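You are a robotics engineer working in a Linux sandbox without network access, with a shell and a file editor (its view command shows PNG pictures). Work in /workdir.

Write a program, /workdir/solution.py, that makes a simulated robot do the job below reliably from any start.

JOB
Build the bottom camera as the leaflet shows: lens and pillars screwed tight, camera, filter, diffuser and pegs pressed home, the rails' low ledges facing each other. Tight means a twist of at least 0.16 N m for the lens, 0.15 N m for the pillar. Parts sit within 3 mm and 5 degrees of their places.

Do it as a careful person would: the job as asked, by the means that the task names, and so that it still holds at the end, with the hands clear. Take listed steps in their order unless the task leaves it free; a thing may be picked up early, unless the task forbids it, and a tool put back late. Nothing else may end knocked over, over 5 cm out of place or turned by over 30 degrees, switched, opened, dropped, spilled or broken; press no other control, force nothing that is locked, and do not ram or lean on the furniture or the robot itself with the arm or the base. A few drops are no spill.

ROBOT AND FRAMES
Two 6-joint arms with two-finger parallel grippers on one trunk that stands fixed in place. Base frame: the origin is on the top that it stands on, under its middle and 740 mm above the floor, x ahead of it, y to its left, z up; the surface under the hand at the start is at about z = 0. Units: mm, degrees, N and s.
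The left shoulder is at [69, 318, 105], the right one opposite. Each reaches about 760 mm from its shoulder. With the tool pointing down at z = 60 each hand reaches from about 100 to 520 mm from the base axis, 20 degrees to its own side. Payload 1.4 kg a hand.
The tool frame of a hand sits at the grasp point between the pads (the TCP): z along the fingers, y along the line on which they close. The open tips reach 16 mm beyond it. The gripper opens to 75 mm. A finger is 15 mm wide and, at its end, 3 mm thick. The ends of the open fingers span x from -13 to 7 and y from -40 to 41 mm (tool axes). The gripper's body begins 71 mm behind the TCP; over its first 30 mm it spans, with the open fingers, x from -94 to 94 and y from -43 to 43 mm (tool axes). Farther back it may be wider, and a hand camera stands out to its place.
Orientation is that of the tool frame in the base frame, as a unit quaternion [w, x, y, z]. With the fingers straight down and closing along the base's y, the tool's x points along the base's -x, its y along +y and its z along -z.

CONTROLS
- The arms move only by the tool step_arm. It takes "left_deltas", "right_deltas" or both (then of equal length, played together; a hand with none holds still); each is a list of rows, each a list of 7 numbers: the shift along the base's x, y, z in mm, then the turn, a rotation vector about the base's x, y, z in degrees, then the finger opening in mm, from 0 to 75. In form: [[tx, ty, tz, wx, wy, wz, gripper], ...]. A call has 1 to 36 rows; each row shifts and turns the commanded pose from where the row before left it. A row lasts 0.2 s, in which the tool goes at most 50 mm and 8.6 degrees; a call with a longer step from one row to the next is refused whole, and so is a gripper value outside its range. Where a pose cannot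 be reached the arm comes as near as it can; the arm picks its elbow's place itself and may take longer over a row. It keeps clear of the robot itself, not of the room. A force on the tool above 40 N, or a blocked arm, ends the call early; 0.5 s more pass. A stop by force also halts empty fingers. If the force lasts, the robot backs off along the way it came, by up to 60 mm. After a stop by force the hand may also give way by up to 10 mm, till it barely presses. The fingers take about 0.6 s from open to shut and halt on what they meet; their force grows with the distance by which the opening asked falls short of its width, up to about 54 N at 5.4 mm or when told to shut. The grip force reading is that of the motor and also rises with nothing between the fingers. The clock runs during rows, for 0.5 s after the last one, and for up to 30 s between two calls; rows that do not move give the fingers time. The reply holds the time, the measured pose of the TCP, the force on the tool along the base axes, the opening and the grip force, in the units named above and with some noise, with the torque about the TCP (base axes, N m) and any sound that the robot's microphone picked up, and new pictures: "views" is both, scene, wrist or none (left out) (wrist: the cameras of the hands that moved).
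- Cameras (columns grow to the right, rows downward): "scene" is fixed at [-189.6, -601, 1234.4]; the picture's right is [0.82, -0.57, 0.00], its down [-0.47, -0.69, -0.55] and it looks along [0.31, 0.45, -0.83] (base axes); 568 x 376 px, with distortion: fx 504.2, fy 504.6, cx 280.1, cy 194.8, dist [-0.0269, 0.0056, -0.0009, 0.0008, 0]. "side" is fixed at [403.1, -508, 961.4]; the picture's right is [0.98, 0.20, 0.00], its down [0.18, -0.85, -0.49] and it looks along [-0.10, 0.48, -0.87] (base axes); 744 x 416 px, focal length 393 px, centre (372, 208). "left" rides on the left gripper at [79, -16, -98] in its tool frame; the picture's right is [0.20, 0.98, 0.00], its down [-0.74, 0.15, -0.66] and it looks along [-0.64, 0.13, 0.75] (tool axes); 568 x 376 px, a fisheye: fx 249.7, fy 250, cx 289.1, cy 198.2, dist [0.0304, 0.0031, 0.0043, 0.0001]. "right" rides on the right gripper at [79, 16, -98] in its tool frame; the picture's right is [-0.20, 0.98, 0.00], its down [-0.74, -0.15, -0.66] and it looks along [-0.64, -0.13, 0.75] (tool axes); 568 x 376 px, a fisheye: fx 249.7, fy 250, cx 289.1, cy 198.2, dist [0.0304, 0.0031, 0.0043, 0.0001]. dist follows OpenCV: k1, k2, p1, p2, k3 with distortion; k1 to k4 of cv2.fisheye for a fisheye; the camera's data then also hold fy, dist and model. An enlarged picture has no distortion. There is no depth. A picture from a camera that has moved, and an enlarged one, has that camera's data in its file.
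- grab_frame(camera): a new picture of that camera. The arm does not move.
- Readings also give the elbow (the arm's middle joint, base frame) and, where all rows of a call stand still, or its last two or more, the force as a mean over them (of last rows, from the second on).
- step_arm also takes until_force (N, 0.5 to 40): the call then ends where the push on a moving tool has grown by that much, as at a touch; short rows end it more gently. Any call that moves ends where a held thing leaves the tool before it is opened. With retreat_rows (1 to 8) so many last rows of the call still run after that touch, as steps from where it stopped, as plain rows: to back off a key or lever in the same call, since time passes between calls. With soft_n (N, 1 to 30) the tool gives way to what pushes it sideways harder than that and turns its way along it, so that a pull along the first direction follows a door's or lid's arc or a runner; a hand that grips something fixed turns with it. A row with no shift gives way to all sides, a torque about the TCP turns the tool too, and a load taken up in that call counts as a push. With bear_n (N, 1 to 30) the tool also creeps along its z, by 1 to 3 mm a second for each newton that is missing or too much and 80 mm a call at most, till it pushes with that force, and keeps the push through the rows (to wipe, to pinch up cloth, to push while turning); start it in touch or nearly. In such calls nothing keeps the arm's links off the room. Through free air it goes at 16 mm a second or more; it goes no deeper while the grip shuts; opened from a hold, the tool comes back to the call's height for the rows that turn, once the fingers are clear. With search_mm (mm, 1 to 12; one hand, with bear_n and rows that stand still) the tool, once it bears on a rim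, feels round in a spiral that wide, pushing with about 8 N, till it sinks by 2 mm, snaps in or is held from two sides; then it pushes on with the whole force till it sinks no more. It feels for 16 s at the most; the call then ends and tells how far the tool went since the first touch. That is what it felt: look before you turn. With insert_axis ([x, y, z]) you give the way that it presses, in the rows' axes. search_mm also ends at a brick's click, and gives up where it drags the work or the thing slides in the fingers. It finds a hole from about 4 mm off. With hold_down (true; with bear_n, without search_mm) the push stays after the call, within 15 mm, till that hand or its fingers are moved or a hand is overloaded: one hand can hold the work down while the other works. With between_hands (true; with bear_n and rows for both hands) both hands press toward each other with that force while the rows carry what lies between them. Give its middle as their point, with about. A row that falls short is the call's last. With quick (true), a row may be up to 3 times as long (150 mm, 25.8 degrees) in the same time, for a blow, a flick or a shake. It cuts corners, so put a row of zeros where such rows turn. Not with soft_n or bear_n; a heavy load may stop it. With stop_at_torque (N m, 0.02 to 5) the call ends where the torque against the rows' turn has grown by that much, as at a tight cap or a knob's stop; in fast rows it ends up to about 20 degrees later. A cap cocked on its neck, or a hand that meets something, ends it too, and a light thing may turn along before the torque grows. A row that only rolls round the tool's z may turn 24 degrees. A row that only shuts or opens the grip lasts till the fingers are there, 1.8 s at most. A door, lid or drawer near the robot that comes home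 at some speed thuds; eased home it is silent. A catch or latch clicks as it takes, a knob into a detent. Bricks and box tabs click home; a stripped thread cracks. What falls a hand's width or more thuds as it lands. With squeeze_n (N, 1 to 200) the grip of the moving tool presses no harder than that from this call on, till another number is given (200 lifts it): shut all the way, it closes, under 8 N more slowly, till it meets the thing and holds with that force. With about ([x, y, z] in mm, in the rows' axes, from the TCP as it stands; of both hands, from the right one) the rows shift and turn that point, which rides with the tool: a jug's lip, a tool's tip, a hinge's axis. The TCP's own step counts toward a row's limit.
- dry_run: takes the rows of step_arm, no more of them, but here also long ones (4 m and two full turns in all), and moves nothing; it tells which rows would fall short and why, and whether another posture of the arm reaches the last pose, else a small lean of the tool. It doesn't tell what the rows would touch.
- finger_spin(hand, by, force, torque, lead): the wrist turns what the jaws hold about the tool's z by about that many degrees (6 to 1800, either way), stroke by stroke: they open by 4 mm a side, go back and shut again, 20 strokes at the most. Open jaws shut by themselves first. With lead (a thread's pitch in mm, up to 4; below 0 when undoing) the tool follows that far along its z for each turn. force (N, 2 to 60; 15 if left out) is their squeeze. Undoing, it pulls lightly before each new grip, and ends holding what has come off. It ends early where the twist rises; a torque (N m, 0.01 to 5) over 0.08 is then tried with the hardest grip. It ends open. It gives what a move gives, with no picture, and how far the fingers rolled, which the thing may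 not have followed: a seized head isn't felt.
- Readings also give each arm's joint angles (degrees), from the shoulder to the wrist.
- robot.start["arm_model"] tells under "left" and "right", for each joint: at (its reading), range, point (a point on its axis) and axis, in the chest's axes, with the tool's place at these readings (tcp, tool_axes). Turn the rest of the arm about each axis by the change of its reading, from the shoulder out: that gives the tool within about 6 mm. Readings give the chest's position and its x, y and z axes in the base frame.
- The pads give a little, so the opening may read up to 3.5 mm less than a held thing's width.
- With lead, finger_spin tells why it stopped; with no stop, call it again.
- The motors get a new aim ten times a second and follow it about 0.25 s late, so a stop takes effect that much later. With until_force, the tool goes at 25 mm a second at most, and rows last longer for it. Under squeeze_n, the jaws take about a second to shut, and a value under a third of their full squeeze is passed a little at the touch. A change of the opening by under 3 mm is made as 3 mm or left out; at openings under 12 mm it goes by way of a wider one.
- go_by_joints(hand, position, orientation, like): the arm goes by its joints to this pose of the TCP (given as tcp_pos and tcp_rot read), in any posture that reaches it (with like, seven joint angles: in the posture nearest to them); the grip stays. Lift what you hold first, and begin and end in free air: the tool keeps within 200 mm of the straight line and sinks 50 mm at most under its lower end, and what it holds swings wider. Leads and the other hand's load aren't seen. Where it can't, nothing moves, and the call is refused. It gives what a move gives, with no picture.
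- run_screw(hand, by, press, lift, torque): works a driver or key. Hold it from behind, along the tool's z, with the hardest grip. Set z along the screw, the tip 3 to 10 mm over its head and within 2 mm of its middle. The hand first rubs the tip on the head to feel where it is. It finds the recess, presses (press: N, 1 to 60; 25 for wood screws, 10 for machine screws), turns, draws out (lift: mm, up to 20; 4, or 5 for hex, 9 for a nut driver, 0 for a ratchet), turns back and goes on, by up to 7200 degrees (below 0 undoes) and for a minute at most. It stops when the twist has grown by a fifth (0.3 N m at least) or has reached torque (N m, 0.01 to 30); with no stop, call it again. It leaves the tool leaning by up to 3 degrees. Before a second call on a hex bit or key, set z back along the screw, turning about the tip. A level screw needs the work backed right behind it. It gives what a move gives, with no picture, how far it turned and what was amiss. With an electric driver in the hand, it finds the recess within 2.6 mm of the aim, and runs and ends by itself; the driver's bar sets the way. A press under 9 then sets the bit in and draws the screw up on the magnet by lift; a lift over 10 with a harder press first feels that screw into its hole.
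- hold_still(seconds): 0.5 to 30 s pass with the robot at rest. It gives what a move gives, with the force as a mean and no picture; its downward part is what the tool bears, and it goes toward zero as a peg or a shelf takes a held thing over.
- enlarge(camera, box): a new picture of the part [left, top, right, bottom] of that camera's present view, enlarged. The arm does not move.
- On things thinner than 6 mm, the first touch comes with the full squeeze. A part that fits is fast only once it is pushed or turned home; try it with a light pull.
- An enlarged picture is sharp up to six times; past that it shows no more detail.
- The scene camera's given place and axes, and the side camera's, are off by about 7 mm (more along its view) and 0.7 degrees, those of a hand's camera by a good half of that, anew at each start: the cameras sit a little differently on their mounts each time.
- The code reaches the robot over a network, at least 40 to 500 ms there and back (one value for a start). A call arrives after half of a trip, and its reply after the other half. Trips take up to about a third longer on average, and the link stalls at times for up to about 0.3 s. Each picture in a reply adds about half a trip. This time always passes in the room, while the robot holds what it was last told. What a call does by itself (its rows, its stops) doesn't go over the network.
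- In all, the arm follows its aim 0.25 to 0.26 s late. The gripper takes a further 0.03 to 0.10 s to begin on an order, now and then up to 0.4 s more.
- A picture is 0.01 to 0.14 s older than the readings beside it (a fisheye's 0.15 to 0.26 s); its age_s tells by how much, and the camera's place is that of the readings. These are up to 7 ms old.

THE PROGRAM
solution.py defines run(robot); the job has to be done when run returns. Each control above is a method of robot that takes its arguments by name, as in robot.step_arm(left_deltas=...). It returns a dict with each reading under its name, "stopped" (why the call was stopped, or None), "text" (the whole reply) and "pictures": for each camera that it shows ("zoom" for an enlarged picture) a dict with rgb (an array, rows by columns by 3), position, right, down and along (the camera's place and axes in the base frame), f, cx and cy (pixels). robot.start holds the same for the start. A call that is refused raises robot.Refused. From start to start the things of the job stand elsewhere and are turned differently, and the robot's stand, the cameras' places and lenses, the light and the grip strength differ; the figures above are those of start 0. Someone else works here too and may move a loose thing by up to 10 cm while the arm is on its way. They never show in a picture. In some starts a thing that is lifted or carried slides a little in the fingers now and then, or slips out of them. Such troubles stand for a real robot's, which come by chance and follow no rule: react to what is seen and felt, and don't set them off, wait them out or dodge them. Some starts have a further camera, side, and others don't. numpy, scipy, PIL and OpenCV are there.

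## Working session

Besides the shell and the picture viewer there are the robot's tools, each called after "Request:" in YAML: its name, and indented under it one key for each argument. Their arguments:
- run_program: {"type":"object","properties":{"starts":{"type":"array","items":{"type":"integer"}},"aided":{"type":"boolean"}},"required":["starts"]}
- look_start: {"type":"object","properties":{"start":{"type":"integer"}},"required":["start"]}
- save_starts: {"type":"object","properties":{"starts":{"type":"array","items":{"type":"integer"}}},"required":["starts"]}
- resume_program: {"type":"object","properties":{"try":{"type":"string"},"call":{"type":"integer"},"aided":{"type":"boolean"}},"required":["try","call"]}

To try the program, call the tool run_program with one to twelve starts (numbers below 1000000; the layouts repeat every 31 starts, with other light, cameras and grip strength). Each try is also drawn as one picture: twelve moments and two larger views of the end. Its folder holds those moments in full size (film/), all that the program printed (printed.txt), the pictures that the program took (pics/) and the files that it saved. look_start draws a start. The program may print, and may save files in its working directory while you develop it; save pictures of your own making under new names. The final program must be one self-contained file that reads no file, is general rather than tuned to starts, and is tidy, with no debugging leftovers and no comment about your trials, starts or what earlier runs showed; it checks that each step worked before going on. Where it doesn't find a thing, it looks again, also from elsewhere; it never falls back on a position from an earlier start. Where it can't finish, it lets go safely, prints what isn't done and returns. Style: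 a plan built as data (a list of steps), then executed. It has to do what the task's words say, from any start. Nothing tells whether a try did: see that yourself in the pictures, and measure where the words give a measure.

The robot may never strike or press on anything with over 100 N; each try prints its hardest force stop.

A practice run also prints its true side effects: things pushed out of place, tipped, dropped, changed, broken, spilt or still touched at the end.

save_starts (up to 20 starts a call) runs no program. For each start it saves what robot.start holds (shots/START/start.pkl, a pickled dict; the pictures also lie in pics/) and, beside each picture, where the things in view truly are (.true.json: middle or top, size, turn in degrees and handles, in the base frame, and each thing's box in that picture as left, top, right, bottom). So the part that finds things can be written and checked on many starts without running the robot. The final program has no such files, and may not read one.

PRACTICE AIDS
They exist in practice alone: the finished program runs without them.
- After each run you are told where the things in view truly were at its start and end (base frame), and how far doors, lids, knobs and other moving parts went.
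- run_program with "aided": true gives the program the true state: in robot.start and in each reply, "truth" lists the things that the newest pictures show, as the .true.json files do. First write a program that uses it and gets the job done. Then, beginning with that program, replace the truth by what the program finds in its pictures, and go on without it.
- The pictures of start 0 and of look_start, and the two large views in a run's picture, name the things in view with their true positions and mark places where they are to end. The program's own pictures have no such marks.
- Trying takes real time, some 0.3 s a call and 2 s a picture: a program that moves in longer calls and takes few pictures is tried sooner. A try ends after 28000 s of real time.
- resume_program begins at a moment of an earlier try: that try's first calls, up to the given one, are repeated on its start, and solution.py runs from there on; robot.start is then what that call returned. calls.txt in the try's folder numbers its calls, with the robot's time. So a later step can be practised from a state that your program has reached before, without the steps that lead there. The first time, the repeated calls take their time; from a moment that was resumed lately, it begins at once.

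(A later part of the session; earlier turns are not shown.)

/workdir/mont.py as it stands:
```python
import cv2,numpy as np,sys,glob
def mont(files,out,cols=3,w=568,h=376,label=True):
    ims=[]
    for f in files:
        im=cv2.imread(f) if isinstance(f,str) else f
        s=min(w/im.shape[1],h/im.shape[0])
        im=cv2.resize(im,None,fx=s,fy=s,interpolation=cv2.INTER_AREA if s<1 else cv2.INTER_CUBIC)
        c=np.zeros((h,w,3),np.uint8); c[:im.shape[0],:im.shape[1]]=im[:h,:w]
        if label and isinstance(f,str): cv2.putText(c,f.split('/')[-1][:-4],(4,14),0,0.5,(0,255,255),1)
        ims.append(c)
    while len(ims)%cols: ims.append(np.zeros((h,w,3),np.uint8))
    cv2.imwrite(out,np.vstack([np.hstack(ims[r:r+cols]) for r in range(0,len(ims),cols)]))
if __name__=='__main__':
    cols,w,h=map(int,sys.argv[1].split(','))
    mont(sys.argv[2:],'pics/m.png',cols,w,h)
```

```bash
cd /workdir; cat dev/src/70_route.py; f(){ awk -v a=$2 -v b=$3 '{n=substr($1,2)+0} n>=a && n<=b' runs/042_start$1/log.txt | sed -E 's/ +/ /g' | cut -c1-150; awk -v a=$2 -v b=$3 '$1>=a && $1<=b && $2!="enlarge"' runs/042_start$1/texts.txt | sed -E 's/\(the readings[^]]*//' | cut -c1-300; }; f 17 1470 1478; f 19 1250 1256;
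```

```text
# ---------------------------------------------------------------- routes

LIFT = 25       # how high a part is raised before it is carried off


def clear_of(T, share=1):
    """Where an open hand waits before it takes a grasp T, or a share of the way there."""
    return raised(T @ pose(-28 * share * EZ), 17 * share)


def hold_costs(arm, turns, grasps, T, obstacles, skew=pose()):
    """How awkward it is to hold a part at T, for each grasp and turn; infinite if impossible."""
    tools = T @ turns @ skew @ np.array([grasp.tool for grasp in grasps])[:, None]
    angles = arm.solve(np.array([tools, clear_of(tools, 0.35), clear_of(tools), raised(tools, LIFT)]))
    slack = arm.linkage.slack(angles[[0, 3]]).min(0)
    costs = np.where(slack > 3, (15 - slack).clip(0) / 6 + (angles[0, ..., 4] / 45) ** 2, np.inf)
    costs += np.array([[grasp.cost] for grasp in grasps]) + 8 * np.abs(tools[..., 2, 1])
    costs += lean(skew) / 4 + (lean(skew) / 15) ** 3
    costs += 2 * np.exp(-(norm(np.nan_to_num(angles[0, :, :, None]) - arm.shunned, axis=-1) / 25) ** 2).sum(-1)
    fit = np.isfinite(costs)
    if fit.any():
        gaps = arm.gaps(angles[:3, fit].reshape(-1, 6), obstacles, grasps[0].opening + lean(skew))
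        near, far = np.reshape(gaps, (2, 3, -1)).min(1)
        room = np.minimum(near - 1, (far - 6) / 2)
        costs[fit] += np.where((near > -1) & (far > 3), (5 - room).clip(0) / 3 - 6 * room.clip(None, 0), np.inf)
    return costs


def best_hold(cell, part, grasps, leeway=STRAIGHT, shift=(0, 0, 0)):
    """The least cost at which a part can be held where it is, with the arm and the grasp for it."""
    holds, T = [(np.inf, None, None)], pose(shift) @ part.pose
    for arm, width, skew in itertools.product(cell.arms, {grasp.width for grasp in grasps}, leeway):
        alike = [grasp for grasp in grasps if grasp.width == width]
        costs = hold_costs(arm, part.kind.turns, alike, T, cell.obstacles(arm, [part], alone=True), skew).min(1)
        holds.append((costs.min(), arm, alike[costs.argmin()]))
    return min(holds, key=lambda hold: hold[0])


def pushers(count):
    """Random poses of shut fingertips that are just over the table, and lead at the origin along x."""
    tools = pose(turn=RANDOM.uniform(-45, 45, (count, 3)) * (1, 1, 0)) \
        @ turned(EZ, RANDOM.uniform(0, 360, count)) @ turned(EY, 180)
    for T, corners in zip(tools, apply(tools, np.array([(1 + 6 * a, 3 * b, 14) for a, b in CORNERS]))):
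        x, y, _ = np.average(corners, 0, np.exp(corners[:, 0] / 1.5))
        yield Grasp(pose((-x, -y, 2.5 - corners[:, 2].min())) @ T, 0, (180 - lean(T)) / 20 + 3 * abs(T[0, 0]), False, 0)


def pushes(cell, part):
    """Ways in which shut fingertips can push a part to where it can be held: cost, arm, grasp and shift."""
    tips, balls, others = list(pushers(2000)), part.shape.balls(), Obstacles(cell.things([part]), cell.bench)
    for turn, length in itertools.product(turned(EZ, range(0, 360, 15)), (50, 75)):
        shift = length * turn[:3, 0]
        passed = apply(pose(np.outer((0.3, 0.6, 1), shift)) @ part.pose, balls[:, :3])
        cost = best_hold(cell, part, part.kind.grasps, shift=shift)[0]
        if others.gaps(passed, balls[:, 3], floor=-99).min() < 2 or cost > SPARE_COST:
            continue
        behind = part.middle * (1, 1, 0) - np.outer(range(100), turn[:3, 0])
        gaps = Obstacles([(part.pose, part.shape)], cell.bench).gaps(behind[:, None] + 5 * EZ, np.zeros(1), floor=-99)
        start = pose(behind[(gaps > 7).argmax()]) @ turn
        for arm in cell.arms:
            costs = hold_costs(arm, STRAIGHT, tips, start, cell.obstacles(arm, alone=True)) + hold_costs(
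                arm, STRAIGHT, tips, pose(shift) @ start, cell.obstacles(arm, [part], alone=True))
            if np.isfinite(costs.min()):
                tip = tips[costs.argmin()]
                yield cost + costs.min() + length / 25, arm, replace(tip, tool=inv(part.pose) @ start @ tip.tool), shift


def easiest_turn(cell, arm, part, grasp, T, leeway=STRAIGHT):
    """Of the turns that leave a part at T looking the same, or nearly, the best one for a grasp."""
    obstacles = cell.obstacles(arm, [part], alone=True)
    costs = np.concatenate([hold_costs(arm, part.kind.turns, [grasp], T, obstacles, skew)[0] for skew in leeway])
    if not np.isfinite(costs.min()):
        raise Trouble(f"the {part.kind.name} can't be held there")
    turns = np.vstack([part.kind.turns @ skew for skew in leeway])
    tools = T @ turns @ grasp.tool
    rolling = np.nan_to_num(np.abs(arm.solve(tools)[:, 5] - arm.angles[5]))
    sights = np.linspace(T[:3, 3] + 12 * EZ, (tools @ arm.camera_place.value)[:, :3, 3], 14, axis=1)[:, 1:-1]
    return turns[np.argmin(costs + rolling / 200 + 1.5 * (obstacles.gaps(sights, np.zeros(12)) < 2))]


def stopovers(cell, part, rests, obstacles, count):
    """Random poses in which a part can rest on the free table."""
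    balls = part.shape.balls()
    places = pose(RANDOM.uniform((60, -520, 0), (500, 520, 0), (2000, 3))) \
        @ turned(EZ, RANDOM.uniform(0, 360, 2000)) @ np.array(rests)[RANDOM.integers(len(rests), size=2000)]
    free = obstacles.gaps(apply(places, balls[:, :3]), balls[:, 3], floor=-99) > 22
    around = balls[RANDOM.integers(len(balls), size=100), :3] + RANDOM.uniform(-35, 35, (100, 3))
    free &= cell.bench.is_bare(apply(places, around)).mean(1) > 0.97
    return list(places[free][:count])


def route(cell, part, goal, leeway=STRAIGHT):
    """The cheapest legs (arm, grasp, pose) that bring a part to its goal."""
    obstacles = {arm: cell.obstacles(arm, [part], alone=True) for arm in cell.arms}
    grasps = [*part.kind.grasps, *(arm.grasp for arm in cell.arms if arm.held is part)]
    holds = list(itertools.product(cell.arms, grasps))

    def costs_at(T, skews=STRAIGHT):
        costs = [[hold_costs(arm, part.kind.turns, grasps, T, obstacles[arm], skew) for skew in skews] for arm in cell.arms]
        return np.min(costs, (1, 3)).ravel()

    places, table = [], np.zeros((0, len(holds)))
    if isinstance(part.parent, Arm):
        first = np.array([0 if arm.held is part and arm.grasp is grasp else np.inf for arm, grasp in holds])
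    else:
        first = costs_at(part.pose, part.kind.skews)
    last = 2 * costs_at(goal, leeway) + [0 if grasp.mounts else np.inf for _, grasp in holds]
    for count, good_enough in ((0, 7), (40, 14), (80, 20), (160, np.inf)):
        more = stopovers(cell, part, part.kind.stands, obstacles[cell.arms[0]], count)
        places, table = places + more, np.vstack([table, *map(costs_at, more)])
        reached, legs = first.copy(), [[] for _ in holds]
        for _ in range(2 if places else 0):
            arrivals = reached + table
            departures = arrivals.min(1)[:, None] + table + 5
            before = list(legs)
            for hold in np.flatnonzero(departures.min(0) < reached):
                place = departures[:, hold].argmin()
                came_by = arrivals[place].argmin()
                reached[hold], legs[hold] = departures[place, hold], before[came_by] + [(*holds[came_by], places[place])]
        best = (reached + last).argmin()
        if (reached + last)[best] < good_enough:
            route.cost = (reached + last)[best]
            return legs[best] + [(*holds[best], goal)]
    raise Trouble(f"no way to bring the {part.kind.name} to its place")


[1470 3256] obs peg OK q0.94 v0.7 s1 [ 1.29 0.48 0.42 -0.61 0.09 0.02] 0.35s
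[1470 3256] obs plate OK q0.70 v0.2 s3 [ 0.52 0.89 0.93 -0.07 -0.22 -0.12] 0.92s
[1470 3256] obs diffuser OK q0.69 v0.3 s1 [0.07 0.46 0.16 0. 0. 0. ] 0.08s
[1470 3256] obs ring light OK q0.89 v0.2 s1 [ 0.3 -0.27 -0.13 -0.23 -0.01 -0. ] 0.07s
[1470 3256] obs pillar BAD q0.55 v0.5 s13 [-0.98 -1.07 0.11 0.3 0.05 -0.07] 0.59s
[1470 3256] REL END [ 0.05 -0.15 0.08 -0.41 -0.26 0. ] peg [179, 14, 125] yaw -175 tilt 1 z [91, 158]
[1470 3256] CHECKPOINT c14
[1470 3256] STEP 14 rail cpu 703 MB 115
[1470 3256] ROUTE rail [('left', 3, array([212., -36., 148., -0., 0., -55.]))] 4.2
[1473 3265] obs rail OK q0.85 v0.8 s8 [-2.38 -0.91 -0.9 0.01 0.09 0.3 ] 0.61s
[1473 3265] obs peg holder OK q1.00 v0.4 s1 [-0.16 0.1 0.01 0.05 0.03 -0.29] 0.04s
[1473 3265] miss [ 9.5 7.67 16.39 -0.38 -1.02 0.39] sag [0. 0. 0. 0. 0. 0.]
[1475 3269] obs rail OK q0.81 v1.0 s4 [-0.08 -0.64 0.49 0.14 -0.31 0.45] 0.79s
[1475 3269] miss [-0.07 0.21 -5.26 0.09 1.1 -0.49] sag [ 0.13 1.08 -0.96 0.7 -0.01 -0.26]
[1475 3269] miss [-0.2 7. 24.53 0.09 1.1 -0.49] sag [ 0.13 1.08 -0.96 0.7 -0.01 -0.26]
[1476 3272] TEXT step_arm stopped in row 9 (left hand): the force on the tool passed its limit at 40 N (the readings are from after the stop); the com
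[1476 3272] TROUBLE the arm was stopped: stopped in row 9 (left hand): the force on the tool passed its limit at 40 N (the readings are from after the
1471 step_arm {'left_deltas': (3, [0.0, 0.0, 0.0, -0.0, -0.0, -0.0]), 'squeeze_n': 200} [] ('l', [66.9, -2.3, 0.0, 96.0, 69.6, 91.5, 15.1], [-0.4, -0.7, -2.0], [-0.04, 0.05, 0.04], 26.6)
1472 step_arm {'left_deltas': (21, [348.0, 160.4, -115.4, -3.3, -7.2, -34.1])} [] ('l', [9.7, 41.2, 0.0, 61.3, 70.9, 68.0, -75.3], [-6.3, 0.6, -1.7], [0.03, 0.01, 0.06], 26.6)
1474 step_arm {'left_deltas': (8, [-11.0, -5.4, -9.4, 1.4, 0.5, 0.5])} [] ('l', [10.9, 41.6, 0.0, 65.2, 68.4, 68.1, -74.8], [6.4, -0.2, 0.5], [-0.06, 0.02, -0.04], 26.6)
1476 step_arm {'left_deltas': (10, [0.2, -6.5, -25.1, -0.2, -0.8, 0.5])} ['stopped in row 9 (left hand): the force on the tool passed its limit at 40 N ] ('l', [10.9, 42.7, 0.0, 69.1, 64.8, 66.6, -75.8], [-3.1, 0.1, -1.4], [0.07, -0.04, 0.01], 26.6)
1477 step_arm {'left_deltas': (1, [-4.5, 1.6, -3.3, 1.0, 0.1, 0.6])} [] ('l', [11.0, 42.7, 0.0, 69.0, 65.0, 66.7, -75.8], [4.5, 0.0, 3.4], [0.03, -0.04, 0.01], 26.6)
1478 step_arm {'left_deltas': (3, [0.0, 0.0, 0.0, 0.0, -0.0, -0.0]), 'squeeze_n': 200} [] ('l', [11.0, 42.7, 0.0, 69.1, 65.0, 66.7, -75.8], [5.5, -1.3, 3.8], [0.01, 0.0, 0.02], 26.6)
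[1251 3441] obs rail OK q0.72 v1.0 s7 [-0.41 -0.97 0.78 0.07 -0.06 0.03] 0.77s
[1251 3441] miss [ 0.24 -1.17 -7.83 0.06 0.82 -0.21] sag [ 0.17 0.63 0.13 -0.17 0.01 -0.08]
[1253 3445] obs rail OK q0.68 v1.0 s1 [ 0.07 -0.06 0.24 -0.17 -0.02 0.07] 0.94s
[1253 3445] miss [-0.17 -0.58 0.08 0.01 0.05 0.14] sag [ 0.16 0.59 0.23 -0.21 0.08 -0.01]
[1253 3445] miss [-11.36 3.95 26.91 0.01 0.05 0.14] sag [ 0.16 0.59 0.23 -0.21 0.08 -0.01]
[1254 3450] TEXT step_arm stopped in row 10 (right hand): the force on the tool passed its limit at 40 N (the readings are from after the stop); the c
[1254 3450] TROUBLE the arm was stopped: stopped in row 10 (right hand): the force on the tool passed its limit at 40 N (the readings are from after t
1250 step_arm {'right_deltas': (7, [-1.3, -7.2, -7.6, 0.2, 0.3, 0.8])} [] ('r', [2.5, 35.0, 0.0, 83.0, 30.0, 106.2, 24.9], [6.9, 1.0, -0.6], [-0.01, 0.05, -0.06], 27.0)
1252 step_arm {'right_deltas': (7, [0.1, 0.7, 6.5, 0.0, -0.6, 0.3])} [] ('r', [2.6, 33.8, 0.0, 83.4, 29.9, 106.2, 24.6], [5.3, 1.8, 0.4], [0.0, 0.04, -0.11], 27.0)
1254 step_arm {'right_deltas': (10, [12.0, -4.2, -26.3, 0.0, -0.0, -0.0])} ['stopped in row 10 (right hand): the force on the tool passed its limit at 40 N ] ('r', [2.6, 38.8, 0.0, 81.3, 28.9, 107.4, 24.6], [-5.3, -0.3, -1.4], [0.04, -0.03, 0.06], 27.0)
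1255 go_by_joints {'hand': 'left', 'position': [207.60000000000008, 561.8000000000001, 187.29999999999984], 'orientation': [0.2948825127233571, -0.4698128168812809, 0.8136758147688568, 0.1739307024198785]} [] ('l', [-60.5, -19.5, 0.0, 113.0, 46.7, 90.0, -0.5], [-1.2, -0.2, -0.8], [-0.01, -0.03, 0.02
1256 step_arm {'right_deltas': (2, [-11.6, 0.4, -7.4, 0.6, 2.5, 0.8])} [] ('r', [2.4, 38.7, 0.0, 81.2, 30.0, 107.3, 24.6], [-0.4, 0.5, 0.6], [-0.02, -0.05, -0.02], 27.0)
```

```bash
cd /workdir; ls runs/042_start19/ov | awk '$1>="1245" && $1<="1335"' | tr '\n' ' '; python mont.py 4,400,400 runs/042_start17/ov/1473.jpg runs/042_start17/ov/1475.jpg runs/042_start17/ov/148[0-6].jpg runs/042_start19/ov/1253.jpg runs/042_start19/ov/126[0-3].jpg runs/042_start19/ov/1306.jpg runs/042_start19/ov/131[0-6].jpg;  f(){ awk -v a=$2 -v b=$3 '{n=substr($1,2)+0} n>=a && n<=b' runs/042_start$1/log.txt | sed -E 's/ +/ /g' | cut -c1-150; }; f 19 1257 1325 | grep -v "obs.*\(peg\|plate\|diff\|ring\)"
```

```text
1245.jpg 1249.jpg 1251.jpg 1253.jpg 1262.jpg 1265.jpg 1268.jpg 1271.jpg 1273.jpg 1275.jpg 1277.jpg 1279.jpg 1281.jpg 1290.jpg 1293.jpg 1296.jpg 1299.jpg 1302.jpg 1304.jpg 1306.jpg 1315.jpg 1318.jpg 1321.jpg 1323.jpg 1325.jpg 1328.jpg 1330.jpg 1332.jpg 1334.jpg [1262 3463] obs rail OK q0.72 v1.0 s1 [ 0.74 -0.52 -0.09 -0.13 -0.11 -0. ] 0.86s
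[1265 3470] obs rail OK q0.92 v1.0 s3 [ 0.29 -1.23 1.22 0.14 -0.31 -0.03] 0.73s
[1268 3474] obs rail OK q0.79 v1.0 s1 [ 0.14 -0.96 0.36 0.32 -0.21 0.06] 0.44s
[1268 3474] obs rail OK q0.68 v1.0 s2 [ 0.15 -1.08 0.45 0.51 -0.3 0.04] 0.22s
[1268 3474] obs rail OK q0.63 v1.0 s3 [ 0.59 -0.29 -1.88 0.29 -0.07 0.02] 0.21s
[1268 3474] obs rail OK q0.47 v1.0 s1 [ 1.26 0.21 -0.57 0.28 -0.11 0.01] 0.50s
[1268 3474] obs rail OK q0.62 v1.0 s1 [-0.23 -0.08 -1.25 -0.04 0.03 -0.08] 0.20s
[1268 3474] obs rail OK q0.69 v1.0 s2 [-1.36 -1.44 -0.23 0.41 -0.13 0.12] 0.22s
[1268 3474] obs rail OK q0.49 v1.0 s4 [ 0.05 -0.3 -1.87 0.34 -0.12 0.06] 0.54s
[1268 3474] obs rail OK q0.54 v1.0 s4 [ 2.44 3.52 -0.52 0.39 -0.08 0.21] 0.56s
[1268 3474] CONFIRM rail [ 588.61 -304.51 6.85] 1 [0.79 0.68 0.63 0.47 0.62 0.69 0.49 0.54] [ 0. 23.2 -10.5 36.05 2.35 9.9 21.64 31.22]
[1268 3474] obs rail OK q0.63 v1.0 s3 [ 0.6 0.56 -1.66 0.27 -0.11 -0.01] 0.25s
[1268 3474] SPARE rail right 10 10.5
[1271 3488] obs rail OK q0.59 v0.7 s2 [-0.49 0.95 -1.19 -0.26 0.15 0.31] 0.36s
[1271 3488] miss [-1.77 2.61 14.55 0.24 -0.08 0.04] sag [0. 0. 0. 0. 0. 0.]
[1273 3491] obs rail OK q0.58 v0.7 s0 [ 0.35 -0.06 -0.07 0.01 -0.01 -0.02] 0.67s
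[1273 3491] miss [-0.92 2.99 -6.46 0.03 0.89 0.21] sag [-0.26 0.7 -0.1 0.11 -0.07 -0.15]
[1275 3495] obs rail OK q0.60 v0.6 s0 [ 0.09 0.15 0.08 -0.05 0.06 0.02] 0.64s
[1275 3495] miss [-0.73 0.19 -3.2 0.11 0.26 0.24] sag [-0.29 0.76 0.16 0. -0.08 -0.09]
[1275 3495] miss [-5.46 2.09 27.12 0.11 0.26 0.24] sag [-0.29 0.76 0.16 0. -0.08 -0.09]
[1277 3500] obs rail OK q0.57 v0.6 s8 [-1.24 -2.34 0.46 0.12 -0.03 -0.12] 0.86s
[1277 3500] miss [ 0.42 2.42 -1.6 -0. 0.36 0.2 ] sag [-0.3 0.85 0.15 0.13 -0.09 -0.08]
[1279 3504] obs rail OK q0.43 v0.5 s0 [ 0.59 0.58 0.07 -0.01 0.05 -0.12] 1.25s
[1279 3504] miss [-0.5 -1.25 2.79 0.19 0.07 0.05] sag [-0.26 0.72 0.04 0.4 -0.14 -0.12]
[1281 3508] obs rail OK q0.50 v0.5 s0 [-0.31 1.03 0.22 0.11 0.16 -0.08] 1.27s
[1281 3508] miss [-0.09 -0.61 2.21 0.35 -0.32 0.04] sag [-0.23 0.45 0.26 0.33 -0.28 -0.17]
[1282 3512] TROUBLE the rail is not between the fingers
[1290 3524] obs rail OK q0.56 v1.0 s3 [ 0.84 3.76 -1.24 -0.36 0.76 -0.62] 1.56s
[1293 3532] obs rail OK q0.49 v1.0 s3 [ 2.27 2.97 -0.36 -0.78 0.23 0.21] 1.87s
[1296 3540] obs rail OK q0.56 v1.0 s10 [ 0.94 3.21 -1.03 0.6 -0.12 0.1 ] 0.93s
[1299 3544] obs rail OK q0.52 v1.0 s3 [ 2.07 1.08 0.95 0.43 -0.4 -0.05] 0.68s
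[1299 3544] obs rail OK q0.44 v1.0 s3 [ 2.04 1.01 0.73 0.49 -0.23 -0.1 ] 0.56s
[1299 3544] obs rail OK q0.83 v1.0 s4 [ 0.77 3.03 -1.29 -0.15 -0.03 -0.11] 0.18s
[1299 3544] obs rail OK q0.68 v1.0 s4 [ 0.85 2.95 -1.41 -0.2 -0.03 -0.1 ] 0.22s
[1299 3544] obs rail OK q0.30 v1.0 s1 [ 1.9 0.05 0.47 -0.11 -0.05 0.16] 0.61s
[1299 3544] obs rail OK q0.45 v1.0 s11 [ 4.58 4.1 -1.76 0.65 0.34 -0.49] 0.59s
[1299 3544] obs rail OK q0.75 v1.0 s4 [ 2.51 1.54 1.41 -0.32 -0.41 0.04] 0.25s
[1299 3544] obs rail OK q0.29 v1.0 s8 [ 3.32 4.21 1.81 -0.04 -0.52 0.08] 0.58s
[1299 3544] CONFIRM rail [ 589.51 -302.13 7.9 ] 1 [0.52 0.44 0.83 0.68 0.3 0.45 0.75 0.29] [ 20.21 25.42 4. 15.24 80.69 47.26 -27.7 47.06]
[1299 3544] obs rail OK q0.76 v1.0 s3 [ 2.13 -0.86 1.42 -0.32 -0.4 0.24] 0.20s
[1299 3544] ROUTE rail [('right', 14, array([281., 209., 0., 0., 0., 19.])), ('left', 14, array([392., -8., 149., 0., 0., -90.]))] 20.0
[1302 3563] obs rail OK q0.71 v1.0 s3 [-0.02 -1.13 0.98 -0.14 -0.36 -0.26] 0.42s
[1302 3563] miss [-6.79 3.4 11.13 0.31 0.44 0.35] sag [0. 0. 0. 0. 0. 0.]
[1304 3567] obs rail OK q0.71 v1.0 s2 [-0.32 0.25 0.6 0.22 -0.29 0.03] 0.73s
[1304 3567] miss [-1.44 -1.67 -7.79 -0.22 1.07 -0.15] sag [ 0.07 0.58 0.18 0.03 0.22 -0. ]
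[1306 3571] obs rail OK q0.70 v1.0 s1 [-0.03 0.22 0.42 -0.15 -0.12 0.06] 0.71s
[1306 3571] miss [ 0.08 -2.6 -1.86 0.21 0.65 0.12] sag [ 0.24 0.79 -0.05 0.33 0.1 0.08]
[1306 3571] miss [-11. 2.1 25. 0.21 0.65 0.12] sag [ 0.24 0.79 -0.05 0.33 0.1 0.08]
[1307 3576] TEXT step_arm stopped in row 10 (right hand): the force on the tool passed its limit at 40 N (the readings are from after the stop); the c
[1307 3576] TROUBLE the arm was stopped: stopped in row 10 (right hand): the force on the tool passed its limit at 40 N (the readings are from after t
[1315 3588] obs rail OK q0.71 v1.0 s6 [-0.08 2.68 -0.31 0.31 -0.22 0.2 ] 0.80s
[1318 3596] obs rail OK q0.56 v1.0 s3 [-0.38 -1.28 0.23 0.65 -0.47 0.15] 1.82s
[1321 3601] obs rail OK q0.65 v1.0 s2 [ 0.22 -0.17 0.44 0.53 -0.36 -0.02] 0.42s
[1321 3601] obs rail OK q0.51 v1.0 s2 [ 0.16 -0.3 0.6 0.51 -0.29 0.08] 0.53s
[1321 3601] obs rail OK q0.50 v1.0 s4 [ 0.25 0.35 -2. 0.09 0.09 -0.06] 0.54s
[1321 3601] obs rail OK q0.46 v1.0 s1 [-0.48 0.24 -0.88 -0.08 0.11 -0.1 ] 0.52s
[1321 3601] obs rail OK q0.59 v1.0 s1 [-0.79 0.58 -0.46 0.24 -0.1 -0.16] 0.17s
[1321 3601] obs rail OK q0.40 v1.0 s1 [ 0.88 -1.32 0.29 0.13 -0.09 -0.1 ] 0.64s
[1321 3601] obs rail OK q0.33 v1.0 s2 [ 0.89 -0.26 -0.99 0.3 -0.02 0.39] 0.49s
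[1321 3601] obs rail OK q0.60 v1.0 s6 [ 1.13 4.77 -0.51 0.36 -0.06 0.15] 0.35s
[1321 3601] CONFIRM rail [ 590.82 -300.69 6.73] 1 [0.65 0.51 0.5 0.46 0.59 0.4 0.33 0.6 ] [ 0. 22.8 22.63 14.79 15.6 0.37 11.7 20.6 ]
[1323 3613] obs rail OK q0.62 v1.0 s0 [ 0.67 -0.2 0.13 0.09 -0.25 0.03] 0.41s
[1323 3613] obs rail OK q0.44 v1.0 s1 [ 0.66 -0.32 -0.25 -0.38 -0.13 0.08] 0.57s
[1323 3613] obs rail OK q0.55 v1.0 s2 [ 0.27 -0.84 1.41 -0.22 -0.2 0.08] 0.54s
[1323 3613] obs rail OK q0.47 v1.0 s1 [ 0.2 -0.92 1.21 -0.18 -0.17 0.07] 0.45s
[1323 3613] obs rail OK q0.73 v1.0 s4 [ 1.09 1.3 -2.18 0.1 0.11 -0.17] 0.15s
[1323 3613] obs rail OK q0.69 v1.0 s8 [ 0.92 0.73 -3.08 0.23 0.33 -0.33] 0.16s
[1323 3613] obs rail OK q0.57 v1.0 s4 [ 2.08 3.64 0.86 -0.03 0.14 -0.17] 0.41s
[1323 3613] obs rail OK q0.53 v1.0 s2 [ 1.79 3.09 0.04 -0.13 0.02 -0.04] 0.42s
[1323 3613] CONFIRM rail [ 590.82 -300.69 6.73] 1 [0.62 0.44 0.55 0.47 0.73 0.69 0.57 0.53] [ 1.78 39.63 56.03 32.42 15.6 6.99 24.63 14.76]
[1325 3623] obs rail OK q0.83 v1.0 s2 [-0.7 1.28 1.32 0.39 -0.32 0.69] 0.42s
[1325 3623] obs rail OK q0.65 v1.0 s3 [-0.69 1.23 1.38 0.52 -0.33 0.71] 0.21s
[1325 3623] obs rail OK q0.65 v1.0 s2 [-0.43 2.08 -1.06 0.23 0.09 0.73] 0.17s
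[1325 3623] obs rail OK q0.48 v1.0 s2 [-0.14 2.83 0.18 0.24 -0.03 0.77] 0.43s
[1325 3623] obs rail OK q0.59 v1.0 s5 [-0.85 0.82 -2.13 0.42 0.14 0.82] 0.17s
[1325 3623] obs rail OK q0.77 v1.0 s4 [-0.83 0.75 -1.93 0.42 0.11 0.8 ] 0.22s
[1325 3623] obs rail OK q0.49 v1.0 s2 [-0.38 2.02 -0.84 0.24 -0.04 0.7 ] 0.59s
[1325 3623] obs rail OK q0.48 v1.0 s8 [ 1.23 6.32 -0.8 0.38 0.1 0.8 ] 0.52s
[1325 3623] CONFIRM rail [ 590.82 -300.69 6.73] 1 [0.83 0.65 0.65 0.48 0.59 0.77 0.49 0.48] [ 1.78 74.38 70.16 65.9 27.9 26.44 85.09 81.7 ]
[1325 3623] obs rail OK q0.83 v1.0 s2 [ 0.03 0.66 1.3 0.35 -0.33 0.04] 0.20s
[1325 3623] ROUTE rail [('right', 5, array([243., 207., 0., 0., 0., 52.])), ('left', 5, array([392., -8., 149., 0., 0., -90.]))] 21.5
```

View /workdir/pics/m.png

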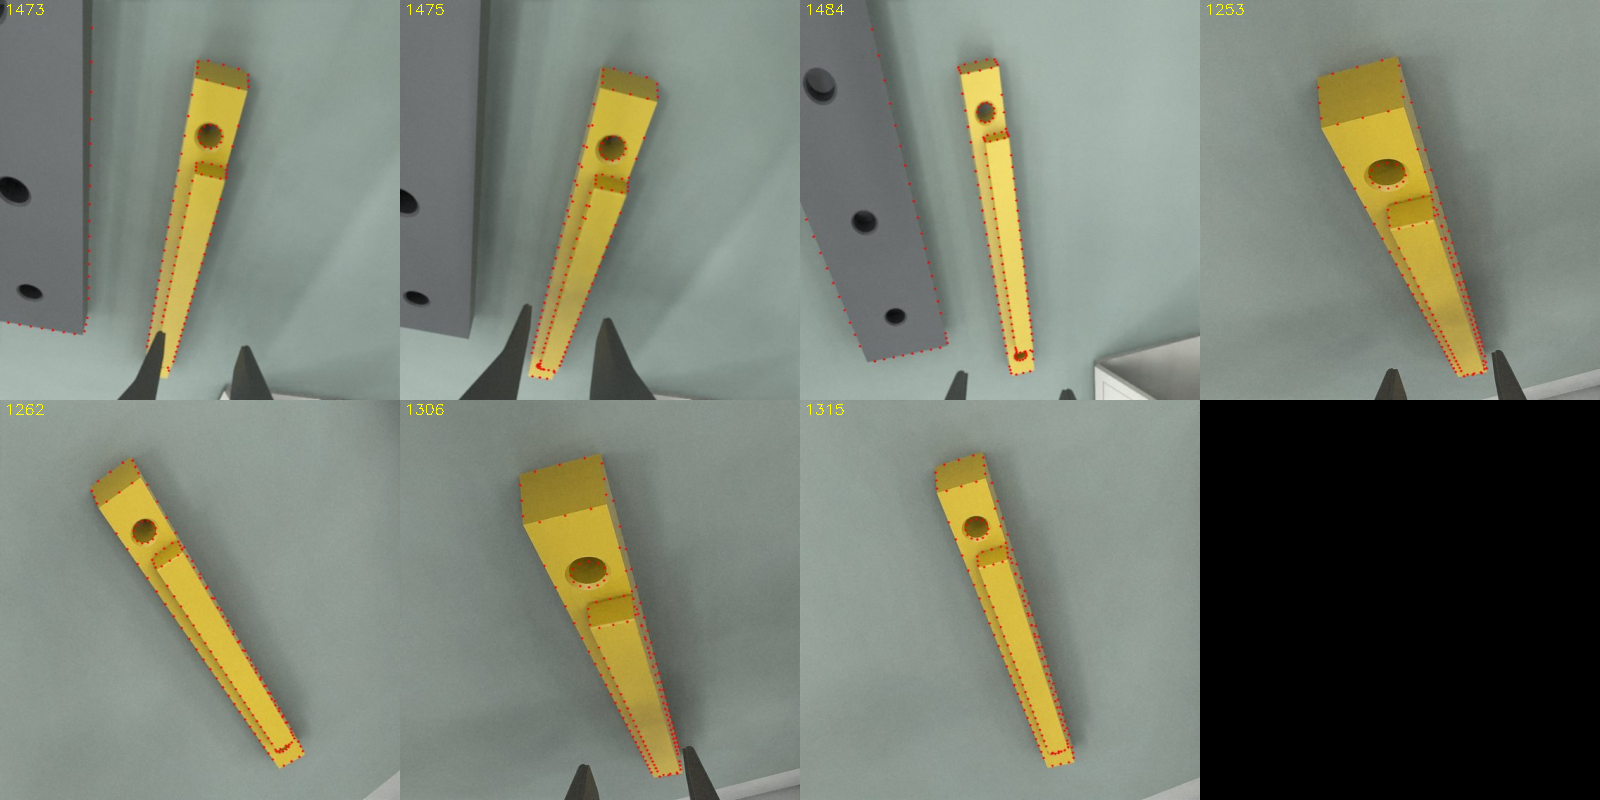

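```bash
cd /workdir/dev; wc -l src/*; wc -l final.py; cat build.py; cat sub.py
```

```text
    97 src/1_geo.py
   328 src/2_shape.py
   244 src/3_vision.py
   276 src/4_arm.py
   203 src/5_parts.py
   281 src/6_world.py
   126 src/70_route.py
   307 src/75_find.py
   143 src/8_hand.py
   306 src/90_mount.py
  2311 total
2295 final.py
import glob,sys,re
src=''.join(open(f).read() for f in sorted(glob.glob('/workdir/dev/src/[0-9]*.py'))).rstrip()+'\n'
open('/workdir/dev/main.py','w').write(src)
open('/workdir/dev/final.py','w').write(''.join(l for l in src.splitlines(True) if not re.search(r'robot\.(p|rel)\(|route\.cost =',l)))
import glob
def sub(p,*pairs):
    p=glob.glob('/workdir/dev/src/'+p+'*')[0] if '/' not in p else p
    s=open(p).read()
    for a,b in pairs:
        assert a in s,(p,a)
        s=s.replace(a,b)
    open(p,'w').write(s)
```

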